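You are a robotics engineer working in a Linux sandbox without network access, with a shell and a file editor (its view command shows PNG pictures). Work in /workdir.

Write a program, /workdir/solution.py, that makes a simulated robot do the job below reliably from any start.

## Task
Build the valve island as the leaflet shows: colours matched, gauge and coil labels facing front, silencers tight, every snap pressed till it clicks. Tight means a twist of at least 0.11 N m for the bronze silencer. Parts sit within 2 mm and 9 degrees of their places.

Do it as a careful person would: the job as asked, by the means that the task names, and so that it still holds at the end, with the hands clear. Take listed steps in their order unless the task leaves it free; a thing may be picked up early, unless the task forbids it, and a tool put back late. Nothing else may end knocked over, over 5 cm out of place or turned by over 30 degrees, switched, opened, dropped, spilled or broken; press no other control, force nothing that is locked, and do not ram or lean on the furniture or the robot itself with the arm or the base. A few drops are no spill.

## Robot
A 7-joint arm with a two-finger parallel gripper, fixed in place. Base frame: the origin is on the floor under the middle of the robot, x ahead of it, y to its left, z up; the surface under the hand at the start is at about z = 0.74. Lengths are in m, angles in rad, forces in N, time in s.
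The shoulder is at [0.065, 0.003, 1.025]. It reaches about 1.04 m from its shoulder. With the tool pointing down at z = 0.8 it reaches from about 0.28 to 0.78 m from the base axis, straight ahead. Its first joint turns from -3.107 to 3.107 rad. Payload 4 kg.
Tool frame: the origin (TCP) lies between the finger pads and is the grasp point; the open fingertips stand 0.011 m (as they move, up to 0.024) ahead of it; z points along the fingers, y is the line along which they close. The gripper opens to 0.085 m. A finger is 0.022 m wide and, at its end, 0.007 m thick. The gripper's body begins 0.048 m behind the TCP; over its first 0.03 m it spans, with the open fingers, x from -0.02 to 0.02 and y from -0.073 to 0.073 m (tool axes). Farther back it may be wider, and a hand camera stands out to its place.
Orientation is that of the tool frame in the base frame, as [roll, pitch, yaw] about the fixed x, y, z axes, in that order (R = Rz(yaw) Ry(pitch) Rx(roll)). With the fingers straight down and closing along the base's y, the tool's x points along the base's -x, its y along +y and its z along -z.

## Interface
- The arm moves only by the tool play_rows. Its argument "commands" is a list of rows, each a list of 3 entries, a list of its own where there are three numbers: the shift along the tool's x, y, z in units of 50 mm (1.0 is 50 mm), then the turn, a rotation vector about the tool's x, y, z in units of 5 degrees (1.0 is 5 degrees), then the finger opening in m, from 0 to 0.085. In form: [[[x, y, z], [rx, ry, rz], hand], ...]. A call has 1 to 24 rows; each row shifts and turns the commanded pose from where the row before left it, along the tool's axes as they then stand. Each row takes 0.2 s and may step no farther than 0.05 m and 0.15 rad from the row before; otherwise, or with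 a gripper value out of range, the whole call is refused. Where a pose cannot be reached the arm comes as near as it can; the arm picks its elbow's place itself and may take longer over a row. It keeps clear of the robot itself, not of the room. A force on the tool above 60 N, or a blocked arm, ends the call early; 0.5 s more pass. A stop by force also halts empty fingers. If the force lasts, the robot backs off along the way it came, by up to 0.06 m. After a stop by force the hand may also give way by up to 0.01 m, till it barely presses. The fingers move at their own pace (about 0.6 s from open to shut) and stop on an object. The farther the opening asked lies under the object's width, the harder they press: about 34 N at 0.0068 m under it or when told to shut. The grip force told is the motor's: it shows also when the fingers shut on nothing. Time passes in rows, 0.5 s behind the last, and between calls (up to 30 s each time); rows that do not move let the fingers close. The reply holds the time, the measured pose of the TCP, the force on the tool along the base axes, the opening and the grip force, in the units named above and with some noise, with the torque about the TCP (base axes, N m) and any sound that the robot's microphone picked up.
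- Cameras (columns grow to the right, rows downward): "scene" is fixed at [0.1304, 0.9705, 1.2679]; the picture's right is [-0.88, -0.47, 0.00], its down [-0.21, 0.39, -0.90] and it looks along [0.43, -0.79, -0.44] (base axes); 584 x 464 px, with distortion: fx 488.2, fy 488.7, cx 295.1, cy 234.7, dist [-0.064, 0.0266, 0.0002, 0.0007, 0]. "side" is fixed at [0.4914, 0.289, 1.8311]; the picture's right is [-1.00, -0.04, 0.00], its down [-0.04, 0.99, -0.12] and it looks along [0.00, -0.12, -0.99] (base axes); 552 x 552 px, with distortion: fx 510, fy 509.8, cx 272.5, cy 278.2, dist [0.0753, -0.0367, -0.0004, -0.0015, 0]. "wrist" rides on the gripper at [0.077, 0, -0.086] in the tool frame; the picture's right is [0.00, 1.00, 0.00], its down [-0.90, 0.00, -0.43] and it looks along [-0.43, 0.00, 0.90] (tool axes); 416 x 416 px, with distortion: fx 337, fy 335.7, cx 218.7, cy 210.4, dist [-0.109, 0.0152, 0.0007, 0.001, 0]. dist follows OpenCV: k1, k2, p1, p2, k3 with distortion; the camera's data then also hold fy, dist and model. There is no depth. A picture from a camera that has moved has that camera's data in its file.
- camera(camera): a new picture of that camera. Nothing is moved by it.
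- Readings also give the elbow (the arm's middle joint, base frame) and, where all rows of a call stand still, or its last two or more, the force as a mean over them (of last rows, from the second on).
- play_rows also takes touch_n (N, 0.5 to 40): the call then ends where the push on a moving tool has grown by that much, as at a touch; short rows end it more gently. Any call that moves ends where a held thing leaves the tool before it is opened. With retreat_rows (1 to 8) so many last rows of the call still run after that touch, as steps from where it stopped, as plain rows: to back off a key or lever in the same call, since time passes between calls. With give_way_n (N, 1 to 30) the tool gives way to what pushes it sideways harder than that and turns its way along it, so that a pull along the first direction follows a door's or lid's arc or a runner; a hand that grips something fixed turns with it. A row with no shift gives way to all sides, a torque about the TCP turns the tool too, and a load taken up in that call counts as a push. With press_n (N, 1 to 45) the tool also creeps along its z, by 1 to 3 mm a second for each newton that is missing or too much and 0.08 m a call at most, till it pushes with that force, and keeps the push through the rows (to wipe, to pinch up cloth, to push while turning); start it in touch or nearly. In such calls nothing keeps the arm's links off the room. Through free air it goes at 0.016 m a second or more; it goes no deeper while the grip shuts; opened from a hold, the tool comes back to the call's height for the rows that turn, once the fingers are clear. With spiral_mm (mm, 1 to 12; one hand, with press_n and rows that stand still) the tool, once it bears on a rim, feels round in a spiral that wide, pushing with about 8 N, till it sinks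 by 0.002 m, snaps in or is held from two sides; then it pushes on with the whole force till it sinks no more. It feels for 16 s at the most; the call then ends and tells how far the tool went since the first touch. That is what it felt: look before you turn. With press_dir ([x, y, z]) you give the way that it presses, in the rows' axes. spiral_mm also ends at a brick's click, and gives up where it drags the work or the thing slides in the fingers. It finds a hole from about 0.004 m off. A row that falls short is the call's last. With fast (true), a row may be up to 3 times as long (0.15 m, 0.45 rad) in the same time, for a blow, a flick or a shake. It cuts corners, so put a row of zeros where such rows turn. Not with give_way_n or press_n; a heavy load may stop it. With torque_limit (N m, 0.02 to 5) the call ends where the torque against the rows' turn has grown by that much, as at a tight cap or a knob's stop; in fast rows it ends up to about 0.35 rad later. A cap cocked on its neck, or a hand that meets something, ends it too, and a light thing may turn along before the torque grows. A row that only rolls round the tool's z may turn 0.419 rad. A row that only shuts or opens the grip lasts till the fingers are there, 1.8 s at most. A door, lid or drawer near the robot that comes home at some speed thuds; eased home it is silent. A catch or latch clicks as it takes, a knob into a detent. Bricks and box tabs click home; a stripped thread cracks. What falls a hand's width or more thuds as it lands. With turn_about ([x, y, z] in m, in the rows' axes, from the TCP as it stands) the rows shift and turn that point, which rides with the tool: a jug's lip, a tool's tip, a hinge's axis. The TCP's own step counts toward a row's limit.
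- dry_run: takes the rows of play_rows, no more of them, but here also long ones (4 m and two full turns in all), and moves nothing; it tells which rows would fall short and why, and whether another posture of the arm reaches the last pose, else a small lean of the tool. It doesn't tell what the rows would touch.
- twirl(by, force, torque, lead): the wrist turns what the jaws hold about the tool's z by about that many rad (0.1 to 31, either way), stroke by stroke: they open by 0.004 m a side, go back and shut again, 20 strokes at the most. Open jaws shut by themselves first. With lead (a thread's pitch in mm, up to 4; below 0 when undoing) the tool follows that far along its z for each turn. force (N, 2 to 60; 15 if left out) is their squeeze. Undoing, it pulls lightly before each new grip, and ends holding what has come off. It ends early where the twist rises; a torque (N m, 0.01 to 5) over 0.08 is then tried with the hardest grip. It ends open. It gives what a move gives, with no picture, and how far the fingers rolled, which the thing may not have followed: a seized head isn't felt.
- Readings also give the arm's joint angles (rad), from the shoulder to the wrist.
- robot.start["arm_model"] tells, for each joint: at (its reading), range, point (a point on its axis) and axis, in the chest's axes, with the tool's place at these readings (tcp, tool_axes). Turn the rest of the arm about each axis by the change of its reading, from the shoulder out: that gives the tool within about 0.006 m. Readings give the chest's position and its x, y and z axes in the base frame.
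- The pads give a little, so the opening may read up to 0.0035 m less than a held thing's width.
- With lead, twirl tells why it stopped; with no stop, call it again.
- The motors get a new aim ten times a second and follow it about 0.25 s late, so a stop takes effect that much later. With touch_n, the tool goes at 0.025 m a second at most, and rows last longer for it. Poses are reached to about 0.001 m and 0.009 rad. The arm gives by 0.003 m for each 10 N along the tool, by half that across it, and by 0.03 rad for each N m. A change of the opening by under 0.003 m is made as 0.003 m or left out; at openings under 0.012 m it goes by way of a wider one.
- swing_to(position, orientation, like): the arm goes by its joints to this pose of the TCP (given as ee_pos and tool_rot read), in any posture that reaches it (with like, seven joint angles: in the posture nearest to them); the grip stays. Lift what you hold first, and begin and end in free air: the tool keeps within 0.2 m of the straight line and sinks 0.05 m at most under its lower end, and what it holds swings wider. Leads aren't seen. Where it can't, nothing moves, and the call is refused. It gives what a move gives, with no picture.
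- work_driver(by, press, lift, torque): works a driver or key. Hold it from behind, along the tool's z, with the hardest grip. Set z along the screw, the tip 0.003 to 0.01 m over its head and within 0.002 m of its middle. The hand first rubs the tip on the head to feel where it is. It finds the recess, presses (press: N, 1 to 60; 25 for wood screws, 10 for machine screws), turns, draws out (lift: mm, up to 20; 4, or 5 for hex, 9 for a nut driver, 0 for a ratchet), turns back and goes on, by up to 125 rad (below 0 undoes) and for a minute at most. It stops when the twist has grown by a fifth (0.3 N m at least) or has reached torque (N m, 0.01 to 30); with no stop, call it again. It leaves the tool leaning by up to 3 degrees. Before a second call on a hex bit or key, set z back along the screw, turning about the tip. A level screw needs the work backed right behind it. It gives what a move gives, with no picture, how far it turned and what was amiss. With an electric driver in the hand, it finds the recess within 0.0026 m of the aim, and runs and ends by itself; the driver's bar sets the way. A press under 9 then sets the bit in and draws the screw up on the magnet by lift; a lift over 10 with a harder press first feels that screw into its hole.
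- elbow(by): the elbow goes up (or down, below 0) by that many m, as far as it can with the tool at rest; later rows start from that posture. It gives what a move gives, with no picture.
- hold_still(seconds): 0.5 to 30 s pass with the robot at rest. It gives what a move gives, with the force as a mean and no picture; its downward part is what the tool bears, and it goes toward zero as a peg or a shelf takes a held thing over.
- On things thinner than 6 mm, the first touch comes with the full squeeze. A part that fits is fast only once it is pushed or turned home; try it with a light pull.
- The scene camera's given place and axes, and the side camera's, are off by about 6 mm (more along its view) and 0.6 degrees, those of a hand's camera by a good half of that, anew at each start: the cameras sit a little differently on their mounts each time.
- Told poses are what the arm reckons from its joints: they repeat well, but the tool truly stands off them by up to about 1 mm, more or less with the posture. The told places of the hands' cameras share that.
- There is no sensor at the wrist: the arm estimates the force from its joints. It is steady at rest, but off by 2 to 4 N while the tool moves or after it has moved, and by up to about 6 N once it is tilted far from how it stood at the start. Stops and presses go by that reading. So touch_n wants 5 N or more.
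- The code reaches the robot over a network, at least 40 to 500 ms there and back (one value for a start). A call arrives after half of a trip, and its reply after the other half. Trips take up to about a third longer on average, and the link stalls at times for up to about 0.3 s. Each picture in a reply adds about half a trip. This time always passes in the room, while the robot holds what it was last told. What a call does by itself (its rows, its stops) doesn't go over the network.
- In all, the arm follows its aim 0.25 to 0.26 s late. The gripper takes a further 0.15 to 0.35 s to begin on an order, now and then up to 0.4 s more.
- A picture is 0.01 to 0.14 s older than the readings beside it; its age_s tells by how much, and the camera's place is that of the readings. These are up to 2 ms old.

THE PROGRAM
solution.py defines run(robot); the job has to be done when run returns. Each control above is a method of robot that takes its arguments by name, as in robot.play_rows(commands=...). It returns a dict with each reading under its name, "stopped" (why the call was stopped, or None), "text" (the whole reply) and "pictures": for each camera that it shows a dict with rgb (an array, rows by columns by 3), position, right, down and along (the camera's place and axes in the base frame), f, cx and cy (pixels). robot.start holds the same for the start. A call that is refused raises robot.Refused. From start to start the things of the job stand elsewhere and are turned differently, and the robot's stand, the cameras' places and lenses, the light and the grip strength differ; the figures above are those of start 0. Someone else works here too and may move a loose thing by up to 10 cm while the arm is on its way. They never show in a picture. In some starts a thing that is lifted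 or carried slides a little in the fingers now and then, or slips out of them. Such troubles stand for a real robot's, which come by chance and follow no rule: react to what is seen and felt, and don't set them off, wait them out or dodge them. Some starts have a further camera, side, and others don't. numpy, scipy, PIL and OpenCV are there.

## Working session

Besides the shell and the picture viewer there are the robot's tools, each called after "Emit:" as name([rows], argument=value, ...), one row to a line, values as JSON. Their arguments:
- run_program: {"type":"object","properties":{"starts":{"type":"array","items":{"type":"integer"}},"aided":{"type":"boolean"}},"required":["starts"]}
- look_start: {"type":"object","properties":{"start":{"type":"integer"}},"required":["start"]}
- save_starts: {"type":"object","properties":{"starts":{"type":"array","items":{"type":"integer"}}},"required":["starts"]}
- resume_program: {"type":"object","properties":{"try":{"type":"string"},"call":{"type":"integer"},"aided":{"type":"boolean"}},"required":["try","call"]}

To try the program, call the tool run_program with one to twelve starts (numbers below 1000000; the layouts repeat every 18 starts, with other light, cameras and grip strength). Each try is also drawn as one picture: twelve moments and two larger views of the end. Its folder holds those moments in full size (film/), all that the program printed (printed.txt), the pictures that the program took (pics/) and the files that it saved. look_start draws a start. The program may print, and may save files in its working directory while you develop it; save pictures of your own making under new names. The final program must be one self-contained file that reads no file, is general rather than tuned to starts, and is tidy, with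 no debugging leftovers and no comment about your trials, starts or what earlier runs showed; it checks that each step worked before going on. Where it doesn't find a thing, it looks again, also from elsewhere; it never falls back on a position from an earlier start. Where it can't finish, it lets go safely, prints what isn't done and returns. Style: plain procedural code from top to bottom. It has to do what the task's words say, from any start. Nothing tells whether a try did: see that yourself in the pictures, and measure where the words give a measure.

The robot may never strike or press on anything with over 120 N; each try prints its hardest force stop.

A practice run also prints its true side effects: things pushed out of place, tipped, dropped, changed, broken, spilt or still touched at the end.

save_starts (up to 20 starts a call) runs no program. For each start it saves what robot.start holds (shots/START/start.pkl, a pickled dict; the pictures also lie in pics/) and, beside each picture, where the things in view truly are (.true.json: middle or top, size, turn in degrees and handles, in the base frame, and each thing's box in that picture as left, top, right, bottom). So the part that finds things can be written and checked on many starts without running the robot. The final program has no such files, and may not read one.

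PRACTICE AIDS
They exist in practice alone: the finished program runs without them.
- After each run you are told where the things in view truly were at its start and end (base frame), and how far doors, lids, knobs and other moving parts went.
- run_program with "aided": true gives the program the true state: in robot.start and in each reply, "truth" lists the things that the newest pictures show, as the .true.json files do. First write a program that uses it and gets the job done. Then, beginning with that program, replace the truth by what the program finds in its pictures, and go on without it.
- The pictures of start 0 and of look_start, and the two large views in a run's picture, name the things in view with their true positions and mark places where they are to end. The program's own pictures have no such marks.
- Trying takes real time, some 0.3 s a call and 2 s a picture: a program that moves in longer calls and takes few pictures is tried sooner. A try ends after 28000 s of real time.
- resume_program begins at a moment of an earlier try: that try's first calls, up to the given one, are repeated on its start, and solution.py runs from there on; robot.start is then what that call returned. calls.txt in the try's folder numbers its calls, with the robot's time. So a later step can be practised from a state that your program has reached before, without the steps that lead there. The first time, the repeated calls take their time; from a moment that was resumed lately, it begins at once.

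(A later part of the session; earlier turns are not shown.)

View /workdir/v/a.png

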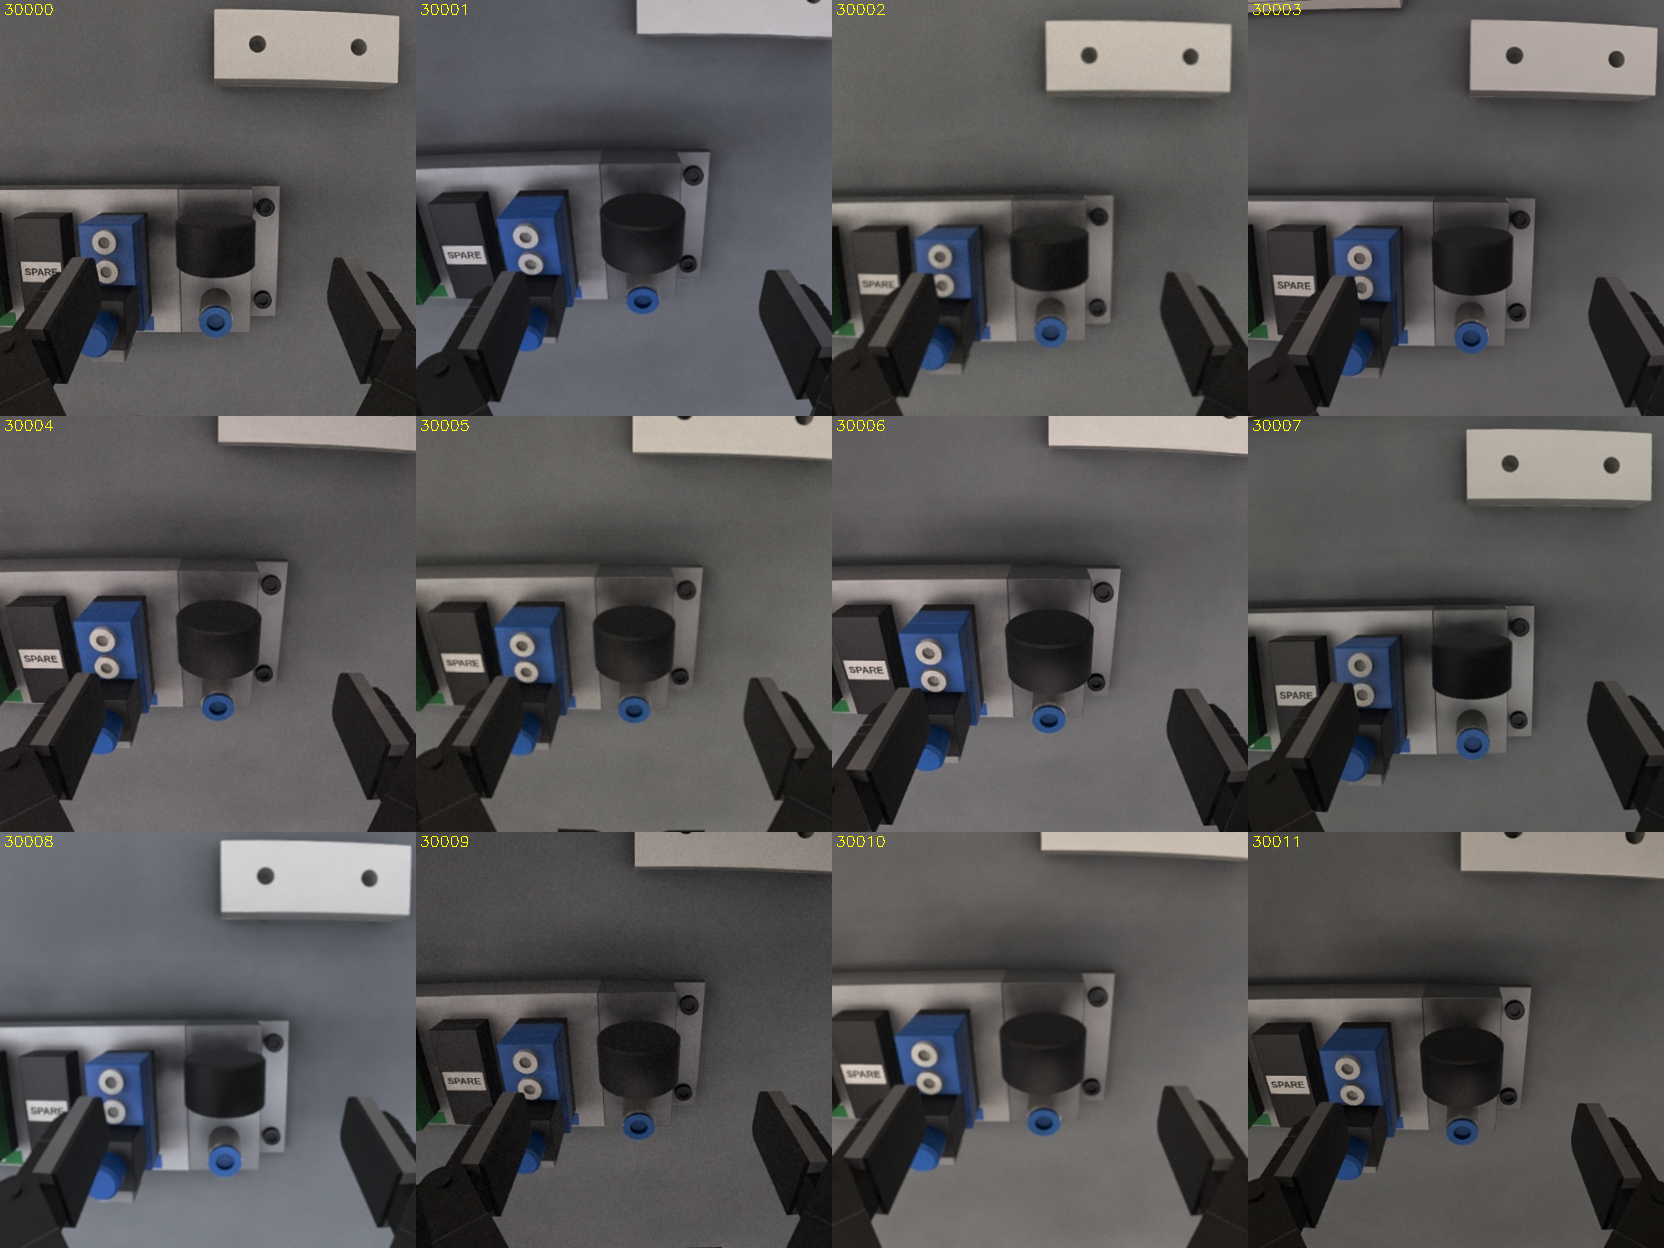

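Emit:
run_program(starts=[30012,30013,30014,30015,30016,30017,161803,244949,433012,707106,866025,918273])

```text
start 30012: the program ran to its end; ended at 1702 s after 836 calls; force stops 0; side effects: none; picture: runs/029_start30012/film.png
truly, at the start (base frame, m): black solenoid coil middle [0.4, 0.46, 0.754], turned -81.0 degrees; black solenoid coil middle [0.406, 0.323, 0.754], turned -87.0 degrees; black solenoid coil middle [0.48, -0.061, 0.754], turned -65.0 degrees; black solenoid coil middle [0.53, -0.206, 0.754], turned -94.0 degrees; red clamp valve middle [0.644, 0.487, 0.754], turned -88.0 degrees; red coil cap middle [0.717, 0.228, 0.747], turned -49.0 degrees; yellow clamp valve middle [0.604, 0.391, 0.769], turned -75.0 degrees; yellow coil cap middle [0.487, 0.26, 0.747], turned -123.0 degrees; green clamp valve middle [0.636, -0.084, 0.754], turned 142.0 degrees; green coil cap middle [0.72, -0.187, 0.747], turned 165.0 degrees; blue clamp valve middle [0.631, -0.16, 0.769], turned -102.0 degrees; blue coil cap middle [0.418, 0.051, 0.747], turned 101.0 degrees; black blanking plate middle [0.698, 0.07, 0.748], turned -87.0 degrees; bronze silencer middle [0.715, 0.38, 0.78], turned -90.0 degrees; bronze silencer middle [0.715, 0.32, 0.78], turned -90.0 degrees; pressure gauge middle [0.715, -0.08, 0.781], turned -90.0 degrees
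truly, at the end (base frame, m): black solenoid coil middle [0.566, 0.15, 0.808], turned -90.0 degrees; black solenoid coil middle [0.566, 0.242, 0.808], turned -90.0 degrees; black solenoid coil middle [0.566, 0.196, 0.808], turned -90.0 degrees; black solenoid coil middle [0.566, 0.058, 0.808], turned -90.0 degrees; red clamp valve middle [0.585, 0.242, 0.8], turned -90.0 degrees; red coil cap middle [0.571, 0.242, 0.829], turned -37.0 degrees; yellow clamp valve middle [0.585, 0.196, 0.8], turned -90.0 degrees; yellow coil cap middle [0.571, 0.196, 0.829], turned -140.0 degrees; green clamp valve middle [0.585, 0.15, 0.8], turned -90.0 degrees; green coil cap middle [0.571, 0.15, 0.829], turned -163.0 degrees; blue clamp valve middle [0.585, 0.058, 0.8], turned -90.0 degrees; blue coil cap middle [0.571, 0.058, 0.829], turned 105.0 degrees; black blanking plate middle [0.585, 0.104, 0.779], turned -90.0 degrees; bronze silencer middle [0.563, 0.296, 0.787], turned -59.0 degrees; bronze silencer middle [0.609, 0.296, 0.787], turned -88.0 degrees; pressure gauge middle [0.607, 0.004, 0.787], turned -90.0 degrees
Green valve: the fingers did not shut on it.
Green valve: it slipped out of the fingers.
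Green valve: it slipped out of the fingers.
Push-in fitting: it was not found.
Push-in fitting: it was not found.
Push-in fitting: it was not found.
Push-in fitting: it was not found.
Push-in fitting: it was not found.
Push-in fitting: it was not found.
Not done: push-in fitting.

start 30013: the program ran to its end; ended at 1056 s after 539 calls; force stops 0; side effects: none; picture: runs/029_start30013/film.png
truly, at the start (base frame, m): black solenoid coil middle [0.438, 0.425, 0.754], turned -64.0 degrees; black solenoid coil middle [0.426, 0.24, 0.754], turned -87.0 degrees; black solenoid coil middle [0.475, -0.088, 0.754], turned -76.0 degrees; black solenoid coil middle [0.379, -0.162, 0.754], turned -83.0 degrees; red clamp valve middle [0.596, 0.397, 0.769], turned -113.0 degrees; red coil cap middle [0.689, 0.094, 0.747], turned 128.0 degrees; yellow clamp valve middle [0.587, 0.326, 0.769], turned -88.0 degrees; yellow coil cap middle [0.499, 0.086, 0.747], turned 57.0 degrees; green clamp valve middle [0.614, -0.133, 0.769], turned -75.0 degrees; green coil cap middle [0.67, 0.144, 0.747], turned -155.0 degrees; blue clamp valve middle [0.625, -0.204, 0.769], turned -111.0 degrees; blue coil cap middle [0.734, 0.184, 0.747], turned -59.0 degrees; black blanking plate middle [0.618, -0.304, 0.748], turned 24.0 degrees; bronze silencer middle [0.715, 0.33, 0.78], turned -90.0 degrees; bronze silencer middle [0.715, 0.27, 0.78], turned -90.0 degrees; pressure gauge middle [0.715, -0.13, 0.781], turned -90.0 degrees
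truly, at the end (base frame, m): black solenoid coil middle [0.566, 0.008, 0.808], turned -90.0 degrees; black solenoid coil middle [0.566, 0.192, 0.808], turned -90.0 degrees; black solenoid coil middle [0.566, 0.146, 0.808], turned -90.0 degrees; black solenoid coil middle [0.566, 0.1, 0.808], turned -90.0 degrees; red clamp valve middle [0.585, 0.192, 0.8], turned -90.0 degrees; red coil cap middle [0.571, 0.192, 0.829], turned 127.0 degrees; yellow clamp valve middle [0.585, 0.146, 0.8], turned -90.0 degrees; yellow coil cap middle [0.571, 0.146, 0.829], turned 58.0 degrees; green clamp valve middle [0.585, 0.1, 0.8], turned -90.0 degrees; green coil cap middle [0.571, 0.1, 0.829], turned -153.0 degrees; blue clamp valve middle [0.585, 0.008, 0.8], turned -90.0 degrees; blue coil cap middle [0.571, 0.008, 0.829], turned -73.0 degrees; black blanking plate middle [0.585, 0.054, 0.779], turned -90.0 degrees; bronze silencer middle [0.563, 0.246, 0.787], turned -48.0 degrees; bronze silencer middle [0.609, 0.246, 0.787], turned -82.0 degrees; pressure gauge middle [0.607, -0.046, 0.787], turned -90.0 degrees
Blanking plate: the fingers met something on the way down.
The valve island is built.

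start 30014: the program ran to its end; ended at 1231 s after 613 calls; force stops 0; side effects: none; picture: runs/029_start30014/film.png
truly, at the start (base frame, m): black solenoid coil middle [0.5, 0.546, 0.754], turned -49.0 degrees; black solenoid coil middle [0.472, 0.435, 0.754], turned -55.0 degrees; black solenoid coil middle [0.495, 0.024, 0.754], turned -70.0 degrees; black solenoid coil middle [0.412, 0.022, 0.754], turned -100.0 degrees; red clamp valve middle [0.648, 0.567, 0.769], turned -99.0 degrees; red coil cap middle [0.46, 0.358, 0.747], turned 9.0 degrees; yellow clamp valve middle [0.599, 0.482, 0.769], turned -110.0 degrees; yellow coil cap middle [0.417, 0.214, 0.747], turned -92.0 degrees; green clamp valve middle [0.691, 0.15, 0.769], turned -53.0 degrees; green coil cap middle [0.378, 0.173, 0.747], turned 90.0 degrees; blue clamp valve middle [0.588, 0.013, 0.769], turned -80.0 degrees; blue coil cap middle [0.378, 0.092, 0.747], turned -92.0 degrees; black blanking plate middle [0.724, -0.115, 0.748], turned -174.0 degrees; bronze silencer middle [0.715, 0.48, 0.78], turned -90.0 degrees; bronze silencer middle [0.715, 0.42, 0.78], turned -90.0 degrees; pressure gauge middle [0.715, 0.02, 0.781], turned -90.0 degrees
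truly, at the end (base frame, m): black solenoid coil middle [0.566, 0.158, 0.808], turned -90.0 degrees; black solenoid coil middle [0.566, 0.342, 0.808], turned -90.0 degrees; black solenoid coil middle [0.566, 0.296, 0.808], turned -90.0 degrees; black solenoid coil middle [0.566, 0.25, 0.808], turned -90.0 degrees; red clamp valve middle [0.585, 0.342, 0.8], turned -90.0 degrees; red coil cap middle [0.571, 0.342, 0.829], turned -4.0 degrees; yellow clamp valve middle [0.585, 0.296, 0.8], turned -90.0 degrees; yellow coil cap middle [0.571, 0.296, 0.829], turned -92.0 degrees; green clamp valve middle [0.585, 0.25, 0.8], turned -90.0 degrees; green coil cap middle [0.571, 0.25, 0.829], turned 91.0 degrees; blue clamp valve middle [0.585, 0.158, 0.8], turned -90.0 degrees; blue coil cap middle [0.571, 0.158, 0.829], turned -91.0 degrees; black blanking plate middle [0.585, 0.204, 0.779], turned -90.0 degrees; bronze silencer middle [0.563, 0.396, 0.787], turned -129.0 degrees; bronze silencer middle [0.609, 0.396, 0.787], turned -86.0 degrees; pressure gauge middle [0.607, 0.104, 0.787], turned -89.0 degrees
Blanking plate: it slipped out of the fingers.
Coil on the yellow valve: the fingers did not shut on it.
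Coil on the blue valve: it slipped out of the fingers.
The valve island is built.

start 30015: the program ran to its end; ended at 1078 s after 535 calls; force stops 0; side effects: none; picture: runs/029_start30015/film.png
truly, at the start (base frame, m): black solenoid coil middle [0.417, 0.407, 0.754], turned -114.0 degrees; black solenoid coil middle [0.488, 0.326, 0.754], turned -96.0 degrees; black solenoid coil middle [0.541, -0.088, 0.754], turned -88.0 degrees; black solenoid coil middle [0.483, -0.15, 0.754], turned -76.0 degrees; red clamp valve middle [0.59, 0.438, 0.769], turned -84.0 degrees; red coil cap middle [0.748, 0.209, 0.747], turned -34.0 degrees; yellow clamp valve middle [0.588, 0.386, 0.769], turned -80.0 degrees; yellow coil cap middle [0.35, 0.32, 0.747], turned 32.0 degrees; green clamp valve middle [0.617, -0.085, 0.769], turned -101.0 degrees; green coil cap middle [0.662, 0.286, 0.747], turned 120.0 degrees; blue clamp valve middle [0.592, -0.197, 0.769], turned -107.0 degrees; blue coil cap middle [0.46, 0.146, 0.747], turned -71.0 degrees; black blanking plate middle [0.338, -0.01, 0.748], turned -163.0 degrees; bronze silencer middle [0.715, 0.38, 0.78], turned -90.0 degrees; bronze silencer middle [0.715, 0.32, 0.78], turned -90.0 degrees; pressure gauge middle [0.715, -0.08, 0.781], turned -90.0 degrees
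truly, at the end (base frame, m): black solenoid coil middle [0.566, 0.196, 0.808], turned -91.0 degrees; black solenoid coil middle [0.566, 0.242, 0.808], turned -90.0 degrees; black solenoid coil middle [0.566, 0.15, 0.808], turned -91.0 degrees; black solenoid coil middle [0.566, 0.058, 0.808], turned -90.0 degrees; red clamp valve middle [0.585, 0.242, 0.8], turned -90.0 degrees; red coil cap middle [0.571, 0.242, 0.829], turned -18.0 degrees; yellow clamp valve middle [0.585, 0.196, 0.8], turned -90.0 degrees; yellow coil cap middle [0.571, 0.196, 0.829], turned 1.0 degrees; green clamp valve middle [0.585, 0.15, 0.8], turned -90.0 degrees; green coil cap middle [0.571, 0.15, 0.829], turned 108.0 degrees; blue clamp valve middle [0.585, 0.058, 0.8], turned -90.0 degrees; blue coil cap middle [0.571, 0.058, 0.829], turned -84.0 degrees; black blanking plate middle [0.585, 0.104, 0.779], turned -90.0 degrees; bronze silencer middle [0.563, 0.296, 0.787], turned -54.0 degrees; bronze silencer middle [0.609, 0.296, 0.787], turned -88.0 degrees; pressure gauge middle [0.607, 0.004, 0.787], turned -90.0 degrees
Blanking plate: the fingers did not shut on it.
The valve island is built.

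start 30016: the program ran to its end; ended at 1085 s after 565 calls; force stops 0; side effects: none; picture: runs/029_start30016/film.png
truly, at the start (base frame, m): black solenoid coil middle [0.495, 0.391, 0.754], turned -93.0 degrees; black solenoid coil middle [0.391, 0.315, 0.754], turned -117.0 degrees; black solenoid coil middle [0.539, -0.016, 0.754], turned -98.0 degrees; black solenoid coil middle [0.618, -0.148, 0.754], turned -88.0 degrees; red clamp valve middle [0.66, 0.532, 0.769], turned -77.0 degrees; red coil cap middle [0.444, 0.42, 0.747], turned 0.0 degrees; yellow clamp valve middle [0.618, 0.422, 0.754], turned 119.0 degrees; yellow coil cap middle [0.419, 0.031, 0.747], turned -48.0 degrees; green clamp valve middle [0.619, -0.024, 0.769], turned -92.0 degrees; green coil cap middle [0.385, 0.263, 0.747], turned 70.0 degrees; blue clamp valve middle [0.702, -0.123, 0.769], turned -69.0 degrees; blue coil cap middle [0.379, 0.076, 0.747], turned -1.0 degrees; black blanking plate middle [0.501, -0.158, 0.748], turned -177.0 degrees; bronze silencer middle [0.715, 0.43, 0.78], turned -90.0 degrees; bronze silencer middle [0.715, 0.37, 0.78], turned -90.0 degrees; pressure gauge middle [0.715, -0.03, 0.781], turned -90.0 degrees
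truly, at the end (base frame, m): black solenoid coil middle [0.567, 0.292, 0.808], turned -90.0 degrees; black solenoid coil middle [0.566, 0.246, 0.808], turned -90.0 degrees; black solenoid coil middle [0.566, 0.2, 0.808], turned -90.0 degrees; black solenoid coil middle [0.566, 0.108, 0.808], turned -90.0 degrees; red clamp valve middle [0.585, 0.292, 0.8], turned -90.0 degrees; red coil cap middle [0.571, 0.292, 0.829], turned -14.0 degrees; yellow clamp valve middle [0.585, 0.246, 0.8], turned -90.0 degrees; yellow coil cap middle [0.571, 0.246, 0.829], turned -18.0 degrees; green clamp valve middle [0.585, 0.2, 0.8], turned -90.0 degrees; green coil cap middle [0.571, 0.2, 0.829], turned 40.0 degrees; blue clamp valve middle [0.585, 0.108, 0.8], turned -90.0 degrees; blue coil cap middle [0.571, 0.108, 0.829], turned 0.0 degrees; black blanking plate middle [0.585, 0.154, 0.779], turned -90.0 degrees; bronze silencer middle [0.563, 0.346, 0.787], turned -66.0 degrees; bronze silencer middle [0.609, 0.346, 0.787], turned -85.0 degrees; pressure gauge middle [0.607, 0.054, 0.787], turned -90.0 degrees
Red valve: it slipped out of the fingers.
The valve island is built.

start 30017: the program ran to its end; ended at 1248 s after 589 calls; force stops 0; side effects: none; picture: runs/029_start30017/film.png
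truly, at the start (base frame, m): black solenoid coil middle [0.511, 0.552, 0.754], turned -110.0 degrees; black solenoid coil middle [0.41, 0.417, 0.754], turned -102.0 degrees; black solenoid coil middle [0.54, -0.022, 0.754], turned -109.0 degrees; black solenoid coil middle [0.539, -0.146, 0.754], turned -99.0 degrees; red clamp valve middle [0.616, 0.505, 0.769], turned -91.0 degrees; red coil cap middle [0.482, 0.438, 0.747], turned 153.0 degrees; yellow clamp valve middle [0.622, 0.415, 0.769], turned -115.0 degrees; yellow coil cap middle [0.67, 0.139, 0.747], turned 98.0 degrees; green clamp valve middle [0.634, -0.036, 0.769], turned -71.0 degrees; green coil cap middle [0.49, -0.094, 0.747], turned -41.0 degrees; blue clamp valve middle [0.636, -0.124, 0.754], turned 33.0 degrees; blue coil cap middle [0.378, 0.124, 0.747], turned 96.0 degrees; black blanking plate middle [0.759, -0.199, 0.748], turned 113.0 degrees; bronze silencer middle [0.715, 0.43, 0.78], turned -90.0 degrees; bronze silencer middle [0.715, 0.37, 0.78], turned -90.0 degrees; pressure gauge middle [0.715, -0.03, 0.781], turned -90.0 degrees
truly, at the end (base frame, m): black solenoid coil middle [0.566, 0.108, 0.808], turned -90.0 degrees; black solenoid coil middle [0.566, 0.292, 0.808], turned -90.0 degrees; black solenoid coil middle [0.566, 0.246, 0.808], turned -90.0 degrees; black solenoid coil middle [0.566, 0.2, 0.808], turned -91.0 degrees; red clamp valve middle [0.585, 0.292, 0.8], turned -90.0 degrees; red coil cap middle [0.571, 0.292, 0.829], turned 137.0 degrees; yellow clamp valve middle [0.585, 0.246, 0.8], turned -90.0 degrees; yellow coil cap middle [0.571, 0.246, 0.829], turned 113.0 degrees; green clamp valve middle [0.585, 0.2, 0.8], turned -90.0 degrees; green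 coil cap middle [0.571, 0.2, 0.829], turned -7.0 degrees; blue clamp valve middle [0.585, 0.108, 0.8], turned -90.0 degrees; blue coil cap middle [0.571, 0.108, 0.829], turned 93.0 degrees; black blanking plate middle [0.585, 0.154, 0.779], turned -90.0 degrees; bronze silencer middle [0.563, 0.346, 0.787], turned -67.0 degrees; bronze silencer middle [0.609, 0.346, 0.787], turned -90.0 degrees; pressure gauge middle [0.607, 0.054, 0.787], turned -90.0 degrees
Blue valve: it slipped out of the fingers.
The valve island is built.

start 161803: the program ran to its end; ended at 970 s after 515 calls; force stops 0; side effects: none; picture: runs/029_start161803/film.png
truly, at the start (base frame, m): black solenoid coil middle [0.472, 0.323, 0.754], turned -122.0 degrees; black solenoid coil middle [0.53, 0.312, 0.754], turned -126.0 degrees; black solenoid coil middle [0.479, -0.025, 0.754], turned -71.0 degrees; black solenoid coil middle [0.516, -0.115, 0.754], turned -98.0 degrees; red clamp valve middle [0.714, 0.491, 0.769], turned -93.0 degrees; red coil cap middle [0.515, 0.217, 0.747], turned 133.0 degrees; yellow clamp valve middle [0.653, 0.401, 0.769], turned -111.0 degrees; yellow coil cap middle [0.724, 0.1, 0.747], turned 52.0 degrees; green clamp valve middle [0.673, -0.097, 0.769], turned -96.0 degrees; green coil cap middle [0.734, 0.144, 0.747], turned 16.0 degrees; blue clamp valve middle [0.633, -0.187, 0.769], turned -81.0 degrees; blue coil cap middle [0.485, 0.537, 0.747], turned -82.0 degrees; black blanking plate middle [0.637, -0.255, 0.748], turned -5.0 degrees; bronze silencer middle [0.765, 0.38, 0.78], turned -90.0 degrees; bronze silencer middle [0.765, 0.32, 0.78], turned -90.0 degrees; pressure gauge middle [0.765, -0.08, 0.781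], turned -90.0 degrees
truly, at the end (base frame, m): black solenoid coil middle [0.616, 0.196, 0.808], turned -90.0 degrees; black solenoid coil middle [0.616, 0.242, 0.808], turned -90.0 degrees; black solenoid coil middle [0.616, 0.15, 0.808], turned -90.0 degrees; black solenoid coil middle [0.616, 0.058, 0.808], turned -90.0 degrees; red clamp valve middle [0.635, 0.242, 0.8], turned -90.0 degrees; red coil cap middle [0.621, 0.242, 0.829], turned 133.0 degrees; yellow clamp valve middle [0.635, 0.196, 0.8], turned -90.0 degrees; yellow coil cap middle [0.621, 0.196, 0.829], turned 50.0 degrees; green clamp valve middle [0.635, 0.15, 0.8], turned -90.0 degrees; green coil cap middle [0.621, 0.15, 0.829], turned 16.0 degrees; blue clamp valve middle [0.635, 0.058, 0.8], turned -90.0 degrees; blue coil cap middle [0.621, 0.058, 0.829], turned -126.0 degrees; black blanking plate middle [0.635, 0.104, 0.779], turned -90.0 degrees; bronze silencer middle [0.613, 0.296, 0.787], turned -121.0 degrees; bronze silencer middle [0.659, 0.296, 0.787], turned -82.0 degrees; pressure gauge middle [0.657, 0.004, 0.787], turned -90.0 degrees
The valve island is built.

start 244949: the program ran to its end; ended at 1030 s after 537 calls; force stops 0; side effects: none; picture: runs/029_start244949/film.png
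truly, at the start (base frame, m): black solenoid coil middle [0.521, 0.419, 0.754], turned -51.0 degrees; black solenoid coil middle [0.459, 0.21, 0.754], turned -87.0 degrees; black solenoid coil middle [0.397, -0.103, 0.754], turned -125.0 degrees; black solenoid coil middle [0.512, -0.211, 0.754], turned -73.0 degrees; red clamp valve middle [0.638, 0.417, 0.754], turned -40.0 degrees; red coil cap middle [0.494, 0.269, 0.747], turned 160.0 degrees; yellow clamp valve middle [0.62, 0.335, 0.769], turned -91.0 degrees; yellow coil cap middle [0.447, 0.346, 0.747], turned -6.0 degrees; green clamp valve middle [0.616, -0.144, 0.769], turned -115.0 degrees; green coil cap middle [0.665, 0.29, 0.747], turned 98.0 degrees; blue clamp valve middle [0.604, -0.202, 0.769], turned -90.0 degrees; blue coil cap middle [0.707, 0.141, 0.747], turned 99.0 degrees; black blanking plate middle [0.598, -0.39, 0.748], turned 128.0 degrees; bronze silencer middle [0.715, 0.33, 0.78], turned -90.0 degrees; bronze silencer middle [0.715, 0.27, 0.78], turned -90.0 degrees; pressure gauge middle [0.715, -0.13, 0.781], turned -90.0 degrees
truly, at the end (base frame, m): black solenoid coil middle [0.566, 0.146, 0.808], turned -90.0 degrees; black solenoid coil middle [0.566, 0.192, 0.808], turned -90.0 degrees; black solenoid coil middle [0.566, 0.1, 0.808], turned -90.0 degrees; black solenoid coil middle [0.566, 0.008, 0.808], turned -90.0 degrees; red clamp valve middle [0.585, 0.192, 0.8], turned -90.0 degrees; red coil cap middle [0.571, 0.192, 0.829], turned 144.0 degrees; yellow clamp valve middle [0.585, 0.146, 0.8], turned -90.0 degrees; yellow coil cap middle [0.571, 0.146, 0.829], turned -40.0 degrees; green clamp valve middle [0.585, 0.1, 0.8], turned -90.0 degrees; green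 coil cap middle [0.571, 0.1, 0.829], turned 85.0 degrees; blue clamp valve middle [0.585, 0.008, 0.8], turned -90.0 degrees; blue coil cap middle [0.571, 0.008, 0.829], turned 81.0 degrees; black blanking plate middle [0.585, 0.054, 0.779], turned -90.0 degrees; bronze silencer middle [0.563, 0.246, 0.787], turned -49.0 degrees; bronze silencer middle [0.609, 0.246, 0.787], turned -87.0 degrees; pressure gauge middle [0.607, -0.046, 0.787], turned -91.0 degrees
The valve island is built.

start 433012: the program ran to its end; ended at 1248 s after 624 calls; force stops 0; side effects: none; picture: runs/029_start433012/film.png
truly, at the start (base frame, m): black solenoid coil middle [0.476, 0.501, 0.754], turned -84.0 degrees; black solenoid coil middle [0.39, 0.327, 0.754], turned -69.0 degrees; black solenoid coil middle [0.467, 0.037, 0.754], turned -88.0 degrees; black solenoid coil middle [0.392, 0.012, 0.754], turned -110.0 degrees; red clamp valve middle [0.694, 0.525, 0.769], turned -90.0 degrees; red coil cap middle [0.725, -0.113, 0.747], turned 106.0 degrees; yellow clamp valve middle [0.617, 0.441, 0.769], turned -99.0 degrees; yellow coil cap middle [0.503, 0.316, 0.747], turned -123.0 degrees; green clamp valve middle [0.619, -0.05, 0.769], turned -87.0 degrees; green coil cap middle [0.499, 0.146, 0.747], turned -67.0 degrees; blue clamp valve middle [0.612, -0.104, 0.769], turned -107.0 degrees; blue coil cap middle [0.526, -0.03, 0.747], turned -106.0 degrees; black blanking plate middle [0.72, -0.171, 0.748], turned 112.0 degrees; bronze silencer middle [0.715, 0.43, 0.78], turned -90.0 degrees; bronze silencer middle [0.715, 0.37, 0.78], turned -90.0 degrees; pressure gauge middle [0.715, -0.03, 0.781], turned -90.0 degrees
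truly, at the end (base frame, m): black solenoid coil middle [0.566, 0.108, 0.808], turned -90.0 degrees; black solenoid coil middle [0.566, 0.292, 0.808], turned -90.0 degrees; black solenoid coil middle [0.566, 0.246, 0.808], turned -90.0 degrees; black solenoid coil middle [0.566, 0.2, 0.808], turned -90.0 degrees; red clamp valve middle [0.585, 0.292, 0.8], turned -90.0 degrees; red coil cap middle [0.571, 0.292, 0.829], turned 140.0 degrees; yellow clamp valve middle [0.585, 0.246, 0.8], turned -90.0 degrees; yellow coil cap middle [0.571, 0.246, 0.829], turned -125.0 degrees; green clamp valve middle [0.585, 0.2, 0.8], turned -90.0 degrees; green coil cap middle [0.571, 0.2, 0.829], turned -64.0 degrees; blue clamp valve middle [0.585, 0.108, 0.8], turned -90.0 degrees; blue coil cap middle [0.571, 0.108, 0.829], turned -125.0 degrees; black blanking plate middle [0.585, 0.154, 0.779], turned -90.0 degrees; bronze silencer middle [0.563, 0.346, 0.787], turned -53.0 degrees; bronze silencer middle [0.609, 0.346, 0.787], turned -89.0 degrees; pressure gauge middle [0.607, 0.054, 0.787], turned -90.0 degrees
Blanking plate: it slipped out of the fingers.
Blue cap: it slipped out of the fingers.
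The valve island is built.

start 707106: the program ran to its end; ended at 1190 s after 560 calls; force stops 0; side effects: none; picture: runs/029_start707106/film.png
truly, at the start (base frame, m): black solenoid coil middle [0.476, 0.412, 0.754], turned -81.0 degrees; black solenoid coil middle [0.533, 0.442, 0.754], turned -75.0 degrees; black solenoid coil middle [0.442, -0.011, 0.754], turned -60.0 degrees; black solenoid coil middle [0.581, -0.081, 0.754], turned -64.0 degrees; red clamp valve middle [0.724, 0.516, 0.754], turned -145.0 degrees; red coil cap middle [0.485, 0.094, 0.747], turned -31.0 degrees; yellow clamp valve middle [0.646, 0.432, 0.769], turned -85.0 degrees; yellow coil cap middle [0.623, 0.486, 0.747], turned -53.0 degrees; green clamp valve middle [0.675, -0.041, 0.769], turned -90.0 degrees; green coil cap middle [0.45, 0.251, 0.747], turned -154.0 degrees; blue clamp valve middle [0.698, -0.136, 0.754], turned -156.0 degrees; blue coil cap middle [0.516, 0.247, 0.747], turned 54.0 degrees; black blanking plate middle [0.411, 0.177, 0.748], turned 141.0 degrees; bronze silencer middle [0.765, 0.43, 0.78], turned -90.0 degrees; bronze silencer middle [0.765, 0.37, 0.78], turned -90.0 degrees; pressure gauge middle [0.765, -0.03, 0.781], turned -90.0 degrees
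truly, at the end (base frame, m): black solenoid coil middle [0.616, 0.246, 0.808], turned -90.0 degrees; black solenoid coil middle [0.616, 0.292, 0.808], turned -90.0 degrees; black solenoid coil middle [0.616, 0.2, 0.808], turned -90.0 degrees; black solenoid coil middle [0.616, 0.108, 0.808], turned -90.0 degrees; red clamp valve middle [0.635, 0.292, 0.8], turned -90.0 degrees; red coil cap middle [0.621, 0.292, 0.829], turned -16.0 degrees; yellow clamp valve middle [0.635, 0.246, 0.8], turned -90.0 degrees; yellow coil cap middle [0.621, 0.246, 0.829], turned -70.0 degrees; green clamp valve middle [0.635, 0.2, 0.8], turned -90.0 degrees; green coil cap middle [0.621, 0.2, 0.829], turned -169.0 degrees; blue clamp valve middle [0.635, 0.108, 0.8], turned -90.0 degrees; blue coil cap middle [0.621, 0.108, 0.829], turned 39.0 degrees; black blanking plate middle [0.635, 0.154, 0.779], turned -90.0 degrees; bronze silencer middle [0.613, 0.346, 0.787], turned -114.0 degrees; bronze silencer middle [0.659, 0.346, 0.787], turned -105.0 degrees; pressure gauge middle [0.657, 0.054, 0.787], turned -90.0 degrees
The valve island is built.

start 866025: the program ran to its end; ended at 1098 s after 525 calls; force stops 0; side effects: none; picture: runs/029_start866025/film.png
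truly, at the start (base frame, m): black solenoid coil middle [0.417, 0.407, 0.754], turned -114.0 degrees; black solenoid coil middle [0.488, 0.326, 0.754], turned -96.0 degrees; black solenoid coil middle [0.541, -0.088, 0.754], turned -88.0 degrees; black solenoid coil middle [0.483, -0.15, 0.754], turned -76.0 degrees; red clamp valve middle [0.59, 0.438, 0.769], turned -84.0 degrees; red coil cap middle [0.748, 0.209, 0.747], turned -34.0 degrees; yellow clamp valve middle [0.588, 0.386, 0.769], turned -80.0 degrees; yellow coil cap middle [0.35, 0.32, 0.747], turned 32.0 degrees; green clamp valve middle [0.617, -0.085, 0.769], turned -101.0 degrees; green coil cap middle [0.662, 0.286, 0.747], turned 120.0 degrees; blue clamp valve middle [0.592, -0.197, 0.769], turned -107.0 degrees; blue coil cap middle [0.46, 0.146, 0.747], turned -71.0 degrees; black blanking plate middle [0.338, -0.01, 0.748], turned -162.0 degrees; bronze silencer middle [0.715, 0.38, 0.78], turned -90.0 degrees; bronze silencer middle [0.715, 0.32, 0.78], turned -90.0 degrees; pressure gauge middle [0.715, -0.08, 0.781], turned -90.0 degrees
truly, at the end (base frame, m): black solenoid coil middle [0.566, 0.196, 0.808], turned -89.0 degrees; black solenoid coil middle [0.566, 0.242, 0.808], turned -90.0 degrees; black solenoid coil middle [0.566, 0.15, 0.808], turned -90.0 degrees; black solenoid coil middle [0.566, 0.058, 0.808], turned -90.0 degrees; red clamp valve middle [0.585, 0.242, 0.8], turned -90.0 degrees; red coil cap middle [0.571, 0.242, 0.829], turned -20.0 degrees; yellow clamp valve middle [0.585, 0.196, 0.8], turned -90.0 degrees; yellow coil cap middle [0.571, 0.196, 0.829], turned 1.0 degrees; green clamp valve middle [0.585, 0.15, 0.8], turned -90.0 degrees; green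 coil cap middle [0.571, 0.15, 0.829], turned 108.0 degrees; blue clamp valve middle [0.585, 0.058, 0.8], turned -90.0 degrees; blue coil cap middle [0.571, 0.058, 0.829], turned -84.0 degrees; black blanking plate middle [0.585, 0.104, 0.779], turned -90.0 degrees; bronze silencer middle [0.563, 0.296, 0.787], turned -54.0 degrees; bronze silencer middle [0.609, 0.296, 0.787], turned -76.0 degrees; pressure gauge middle [0.607, 0.004, 0.787], turned -90.0 degrees
Blanking plate: it slipped out of the fingers.
The valve island is built.

start 918273: the program ran to its end; ended at 1012 s after 510 calls; force stops 0; side effects: none; picture: runs/029_start918273/film.png
truly, at the start (base frame, m): black solenoid coil middle [0.439, 0.508, 0.754], turned -87.0 degrees; black solenoid coil middle [0.39, 0.408, 0.754], turned -108.0 degrees; black solenoid coil middle [0.424, 0.026, 0.754], turned -110.0 degrees; black solenoid coil middle [0.516, -0.096, 0.754], turned -82.0 degrees; red clamp valve middle [0.582, 0.591, 0.769], turned -94.0 degrees; red coil cap middle [0.418, -0.045, 0.747], turned -148.0 degrees; yellow clamp valve middle [0.623, 0.479, 0.769], turned -105.0 degrees; yellow coil cap middle [0.498, 0.16, 0.747], turned 48.0 degrees; green clamp valve middle [0.621, 0.002, 0.769], turned -95.0 degrees; green coil cap middle [0.709, -0.099, 0.747], turned 46.0 degrees; blue clamp valve middle [0.607, -0.092, 0.769], turned -80.0 degrees; blue coil cap middle [0.686, 0.187, 0.747], turned -155.0 degrees; black blanking plate middle [0.511, -0.163, 0.748], turned 21.0 degrees; bronze silencer middle [0.715, 0.48, 0.78], turned -90.0 degrees; bronze silencer middle [0.715, 0.42, 0.78], turned -90.0 degrees; pressure gauge middle [0.715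, 0.02, 0.781], turned -90.0 degrees
truly, at the end (base frame, m): black solenoid coil middle [0.566, 0.296, 0.808], turned -90.0 degrees; black solenoid coil middle [0.567, 0.342, 0.808], turned -90.0 degrees; black solenoid coil middle [0.566, 0.25, 0.808], turned -90.0 degrees; black solenoid coil middle [0.566, 0.158, 0.808], turned -90.0 degrees; red clamp valve middle [0.585, 0.342, 0.8], turned -90.0 degrees; red coil cap middle [0.571, 0.342, 0.829], turned -118.0 degrees; yellow clamp valve middle [0.585, 0.296, 0.8], turned -90.0 degrees; yellow coil cap middle [0.571, 0.296, 0.829], turned 61.0 degrees; green clamp valve middle [0.585, 0.25, 0.8], turned -90.0 degrees; green coil cap middle [0.571, 0.25, 0.829], turned 78.0 degrees; blue clamp valve middle [0.585, 0.158, 0.8], turned -90.0 degrees; blue coil cap middle [0.571, 0.158, 0.829], turned -154.0 degrees; black blanking plate middle [0.585, 0.204, 0.779], turned -90.0 degrees; bronze silencer middle [0.563, 0.396, 0.787], turned -129.0 degrees; bronze silencer middle [0.609, 0.396, 0.787], turned -87.0 degrees; pressure gauge middle [0.607, 0.104, 0.787], turned -90.0 degrees
The valve island is built.
```

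View /workdir/runs/029_start30012/film.png

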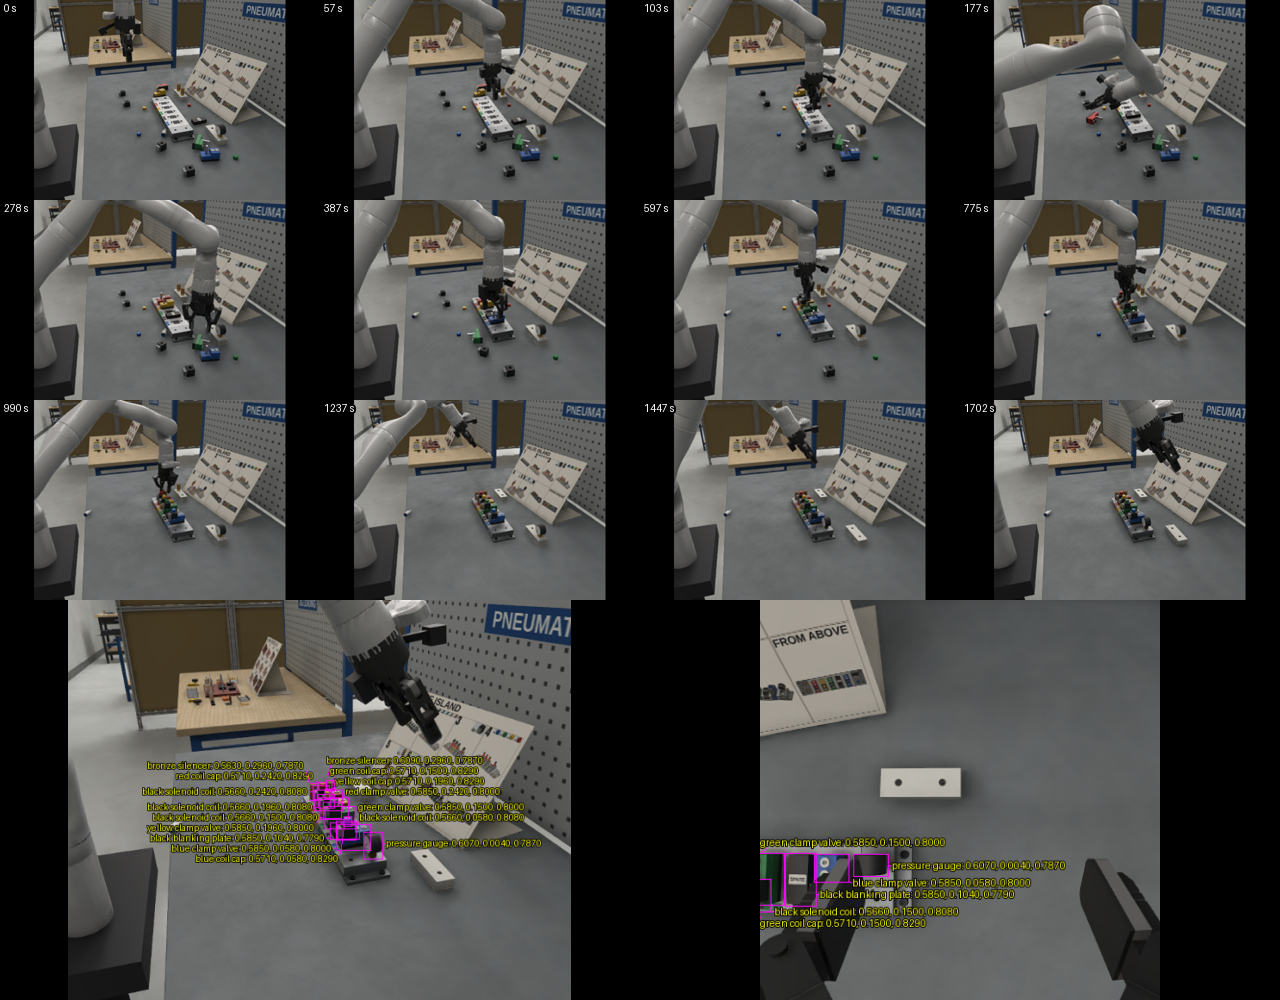

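```bash
cd /workdir && ls runs/029_start30012/film; ls runs/029_start30012/pics | grep -v json | tr '\n' ' '; cat off.py
```

```text
00_0s.png
01_57s.png
02_103s.png
03_177s.png
04_278s.png
05_387s.png
06_597s.png
07_775s.png
08_990s.png
09_1237s.png
10_1447s.png
11_1702s.png
000_scene.png 000_side.png 000_wrist.png 005_wrist.png 009_wrist.png 013_wrist.png 017_wrist.png 020_wrist.png 024_wrist.png 028_wrist.png 032_wrist.png 035_wrist.png 039_wrist.png 043_wrist.png 047_wrist.png 051_wrist.png 062_wrist.png 076_wrist.png 080_wrist.png 090_wrist.png 104_wrist.png 116_wrist.png 132_wrist.png 136_wrist.png 146_wrist.png 160_wrist.png 163_wrist.png 175_wrist.png 178_wrist.png 188_wrist.png 197_wrist.png 214_wrist.png 220_wrist.png 233_wrist.png 236_wrist.png 245_wrist.png 257_wrist.png 267_wrist.png 282_wrist.png 285_wrist.png 293_wrist.png 309_wrist.png 312_wrist.png 321_wrist.png 337_wrist.png 340_wrist.png 348_wrist.png 364_wrist.png 367_wrist.png 376_wrist.png 390_wrist.png 394_wrist.png 402_wrist.png 419_wrist.png 422_wrist.png 430_wrist.png 446_wrist.png 449_wrist.png 457_wrist.png 474_wrist.png 477_wrist.png 485_wrist.png 498_wrist.png 501_wrist.png 509_wrist.png 523_wrist.png 537_wrist.png 540_wrist.png 548_wrist.png 563_wrist.png 579_wrist.png 583_wrist.png 586_wrist.png 589_wrist.png 594_wrist.png 597_wrist.png 600_wrist.png 603_wrist.png 606_wrist.png 609_wrist.png 614_wrist.png 617_wrist.png 621_wrist.png 624_wrist.png 627_wrist.png 631_wrist.png 634_wrist.png 637_wrist.png 642_wrist.png 645_wrist.png 648_wrist.png 651_wrist.png 654_wrist.png 657_wrist.png 663_wrist.png 666_wrist.png 669_wrist.png 672_wrist.png 675_wrist.png 679_wrist.png 687_wrist.png 704_wrist.png 709_wrist.png 712_wrist.png 715_wrist.png 720_wrist.png 723_wrist.png 726_wrist.png 729_wrist.png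 732_wrist.png 735_wrist.png 740_wrist.png 743_wrist.png 746_wrist.png 750_wrist.png 753_wrist.png 757_wrist.png 760_wrist.png 763_wrist.png 768_wrist.png 771_wrist.png 774_wrist.png 777_wrist.png 780_wrist.png 783_wrist.png 788_wrist.png 791_wrist.png 794_wrist.png 798_wrist.png 801_wrist.png 805_wrist.png 808_wrist.png 811_wrist.png 816_wrist.png 819_wrist.png 822_wrist.png 825_wrist.png 828_wrist.png 831_wrist.png 836_wrist.png 839_wrist.png 843_wrist.png 846_wrist.png 849_wrist.png 853_wrist.png 856_wrist.png 859_wrist.png 864_wrist.png 867_wrist.png 870_wrist.png 873_wrist.png 876_wrist.png 879_wrist.png 884_wrist.png 887_wrist.png 890_wrist.png 894_wrist.png 897_wrist.png from dv import *
import json
def offline(devrun, run, n, world_n, width=0.085, held=None):
    """A view of picture n of a final-build try, with the world of picture world_n of a logged try of the same start."""
    w=lv('/workdir/runs/'+devrun, world_n); load_world(w); STATE['held']=None
    on_tool=inverse(w['tool'])@w['told']
    pic=json.load(open(f'/workdir/runs/{run}/pics/{n:03d}_wrist.json'))
    pic['rgb']=cv2.imread(f'/workdir/runs/{run}/pics/{n:03d}_wrist.png')[:,:,::-1].copy()
    v=make_view(pic); v['tool']=v['told']@inverse(on_tool); v['pose']=v['tool']@STATE['camera']
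    v['hand']=[{'shape':hand_shape(width),'pose':v['tool']}]; v['d']={'picture':pic}; v['n']=n
    STATE['tool']=v['tool']
    weigh_colours(v); return v
```

```bash
cd /workdir && md5sum solution.py cand_028_final.py && ls runs | grep ^029 && cat mont.py && cat pm.py && wc -l solution.py src/*
```

```text
cf333ba7e9f84be7a5c7b886deab46d0  solution.py
cf333ba7e9f84be7a5c7b886deab46d0  cand_028_final.py
029_start161803
029_start244949
029_start30012
029_start30013
029_start30014
029_start30015
029_start30016
029_start30017
029_start433012
029_start707106
029_start866025
029_start918273
import cv2,numpy as np,sys
def mont(ims,cols,out=None,labels=None):
    h=max(i.shape[0] for i in ims); w=max(i.shape[1] for i in ims)
    rows=(len(ims)+cols-1)//cols
    M=np.zeros((rows*h,cols*w,3),np.uint8)
    for k,i in enumerate(ims):
        if i.ndim==2: i=cv2.cvtColor(i,cv2.COLOR_GRAY2BGR)
        i=i.copy()
        if labels: cv2.putText(i,str(labels[k]),(3,14),0,0.5,(0,255,255),1)
        M[k//cols*h:k//cols*h+i.shape[0],k%cols*w:k%cols*w+i.shape[1]]=i
    if out: cv2.imwrite(out,M)
    return M
import pickle
def show(run,names,cols,out='v/a.png',f=1.5,flip=True,crop=None):
    ims=[]
    for n in names:
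        p=pickle.load(open(f'{run}/{n}.pkl','rb'))
        if isinstance(p,tuple): p=p[0]
        i=p['rgb'][:,:,::-1]
        if flip: i=i[::-1,::-1]
        if crop: i=i[crop[1]:crop[3],crop[0]:crop[2]]
        i=np.clip((i/255.)**0.8*280,0,255).astype(np.uint8)
        ims.append(cv2.resize(i,None,fx=f,fy=f,interpolation=cv2.INTER_CUBIC))
    mont(ims,cols,out,names)
import sys, cv2, numpy as np
from mont import mont
run=sys.argv[1]; cols=int(sys.argv[2]); f=float(sys.argv[3]); ns=sys.argv[4:]
ims=[cv2.resize(np.clip((cv2.imread(f'runs/{run}/pics/{int(n):03d}_wrist.png')/255)**.8*270,0,255).astype(np.uint8),None,fx=f,fy=f,interpolation=cv2.INTER_CUBIC) for n in ns]
mont(ims,cols,'v/a.png',ns)
  1838 solution.py
    25 src/a2_paint.py
    64 src/a_head.py
   112 src/b_solid.py
   116 src/c_kit.py
   145 src/d_vision.py
    30 src/dev.py
   161 src/e_arm.py
   522 src/f_world.py
   239 src/g_plan.py
   490 src/h_job.py
    20 src/x_drop.py
    97 src/x_exp.py
    27 src/x_far.py
     5 src/x_gauge.py
    29 src/x_miss.py
    17 src/x_res.py
    30 src/x_run.py
  3967 total
```

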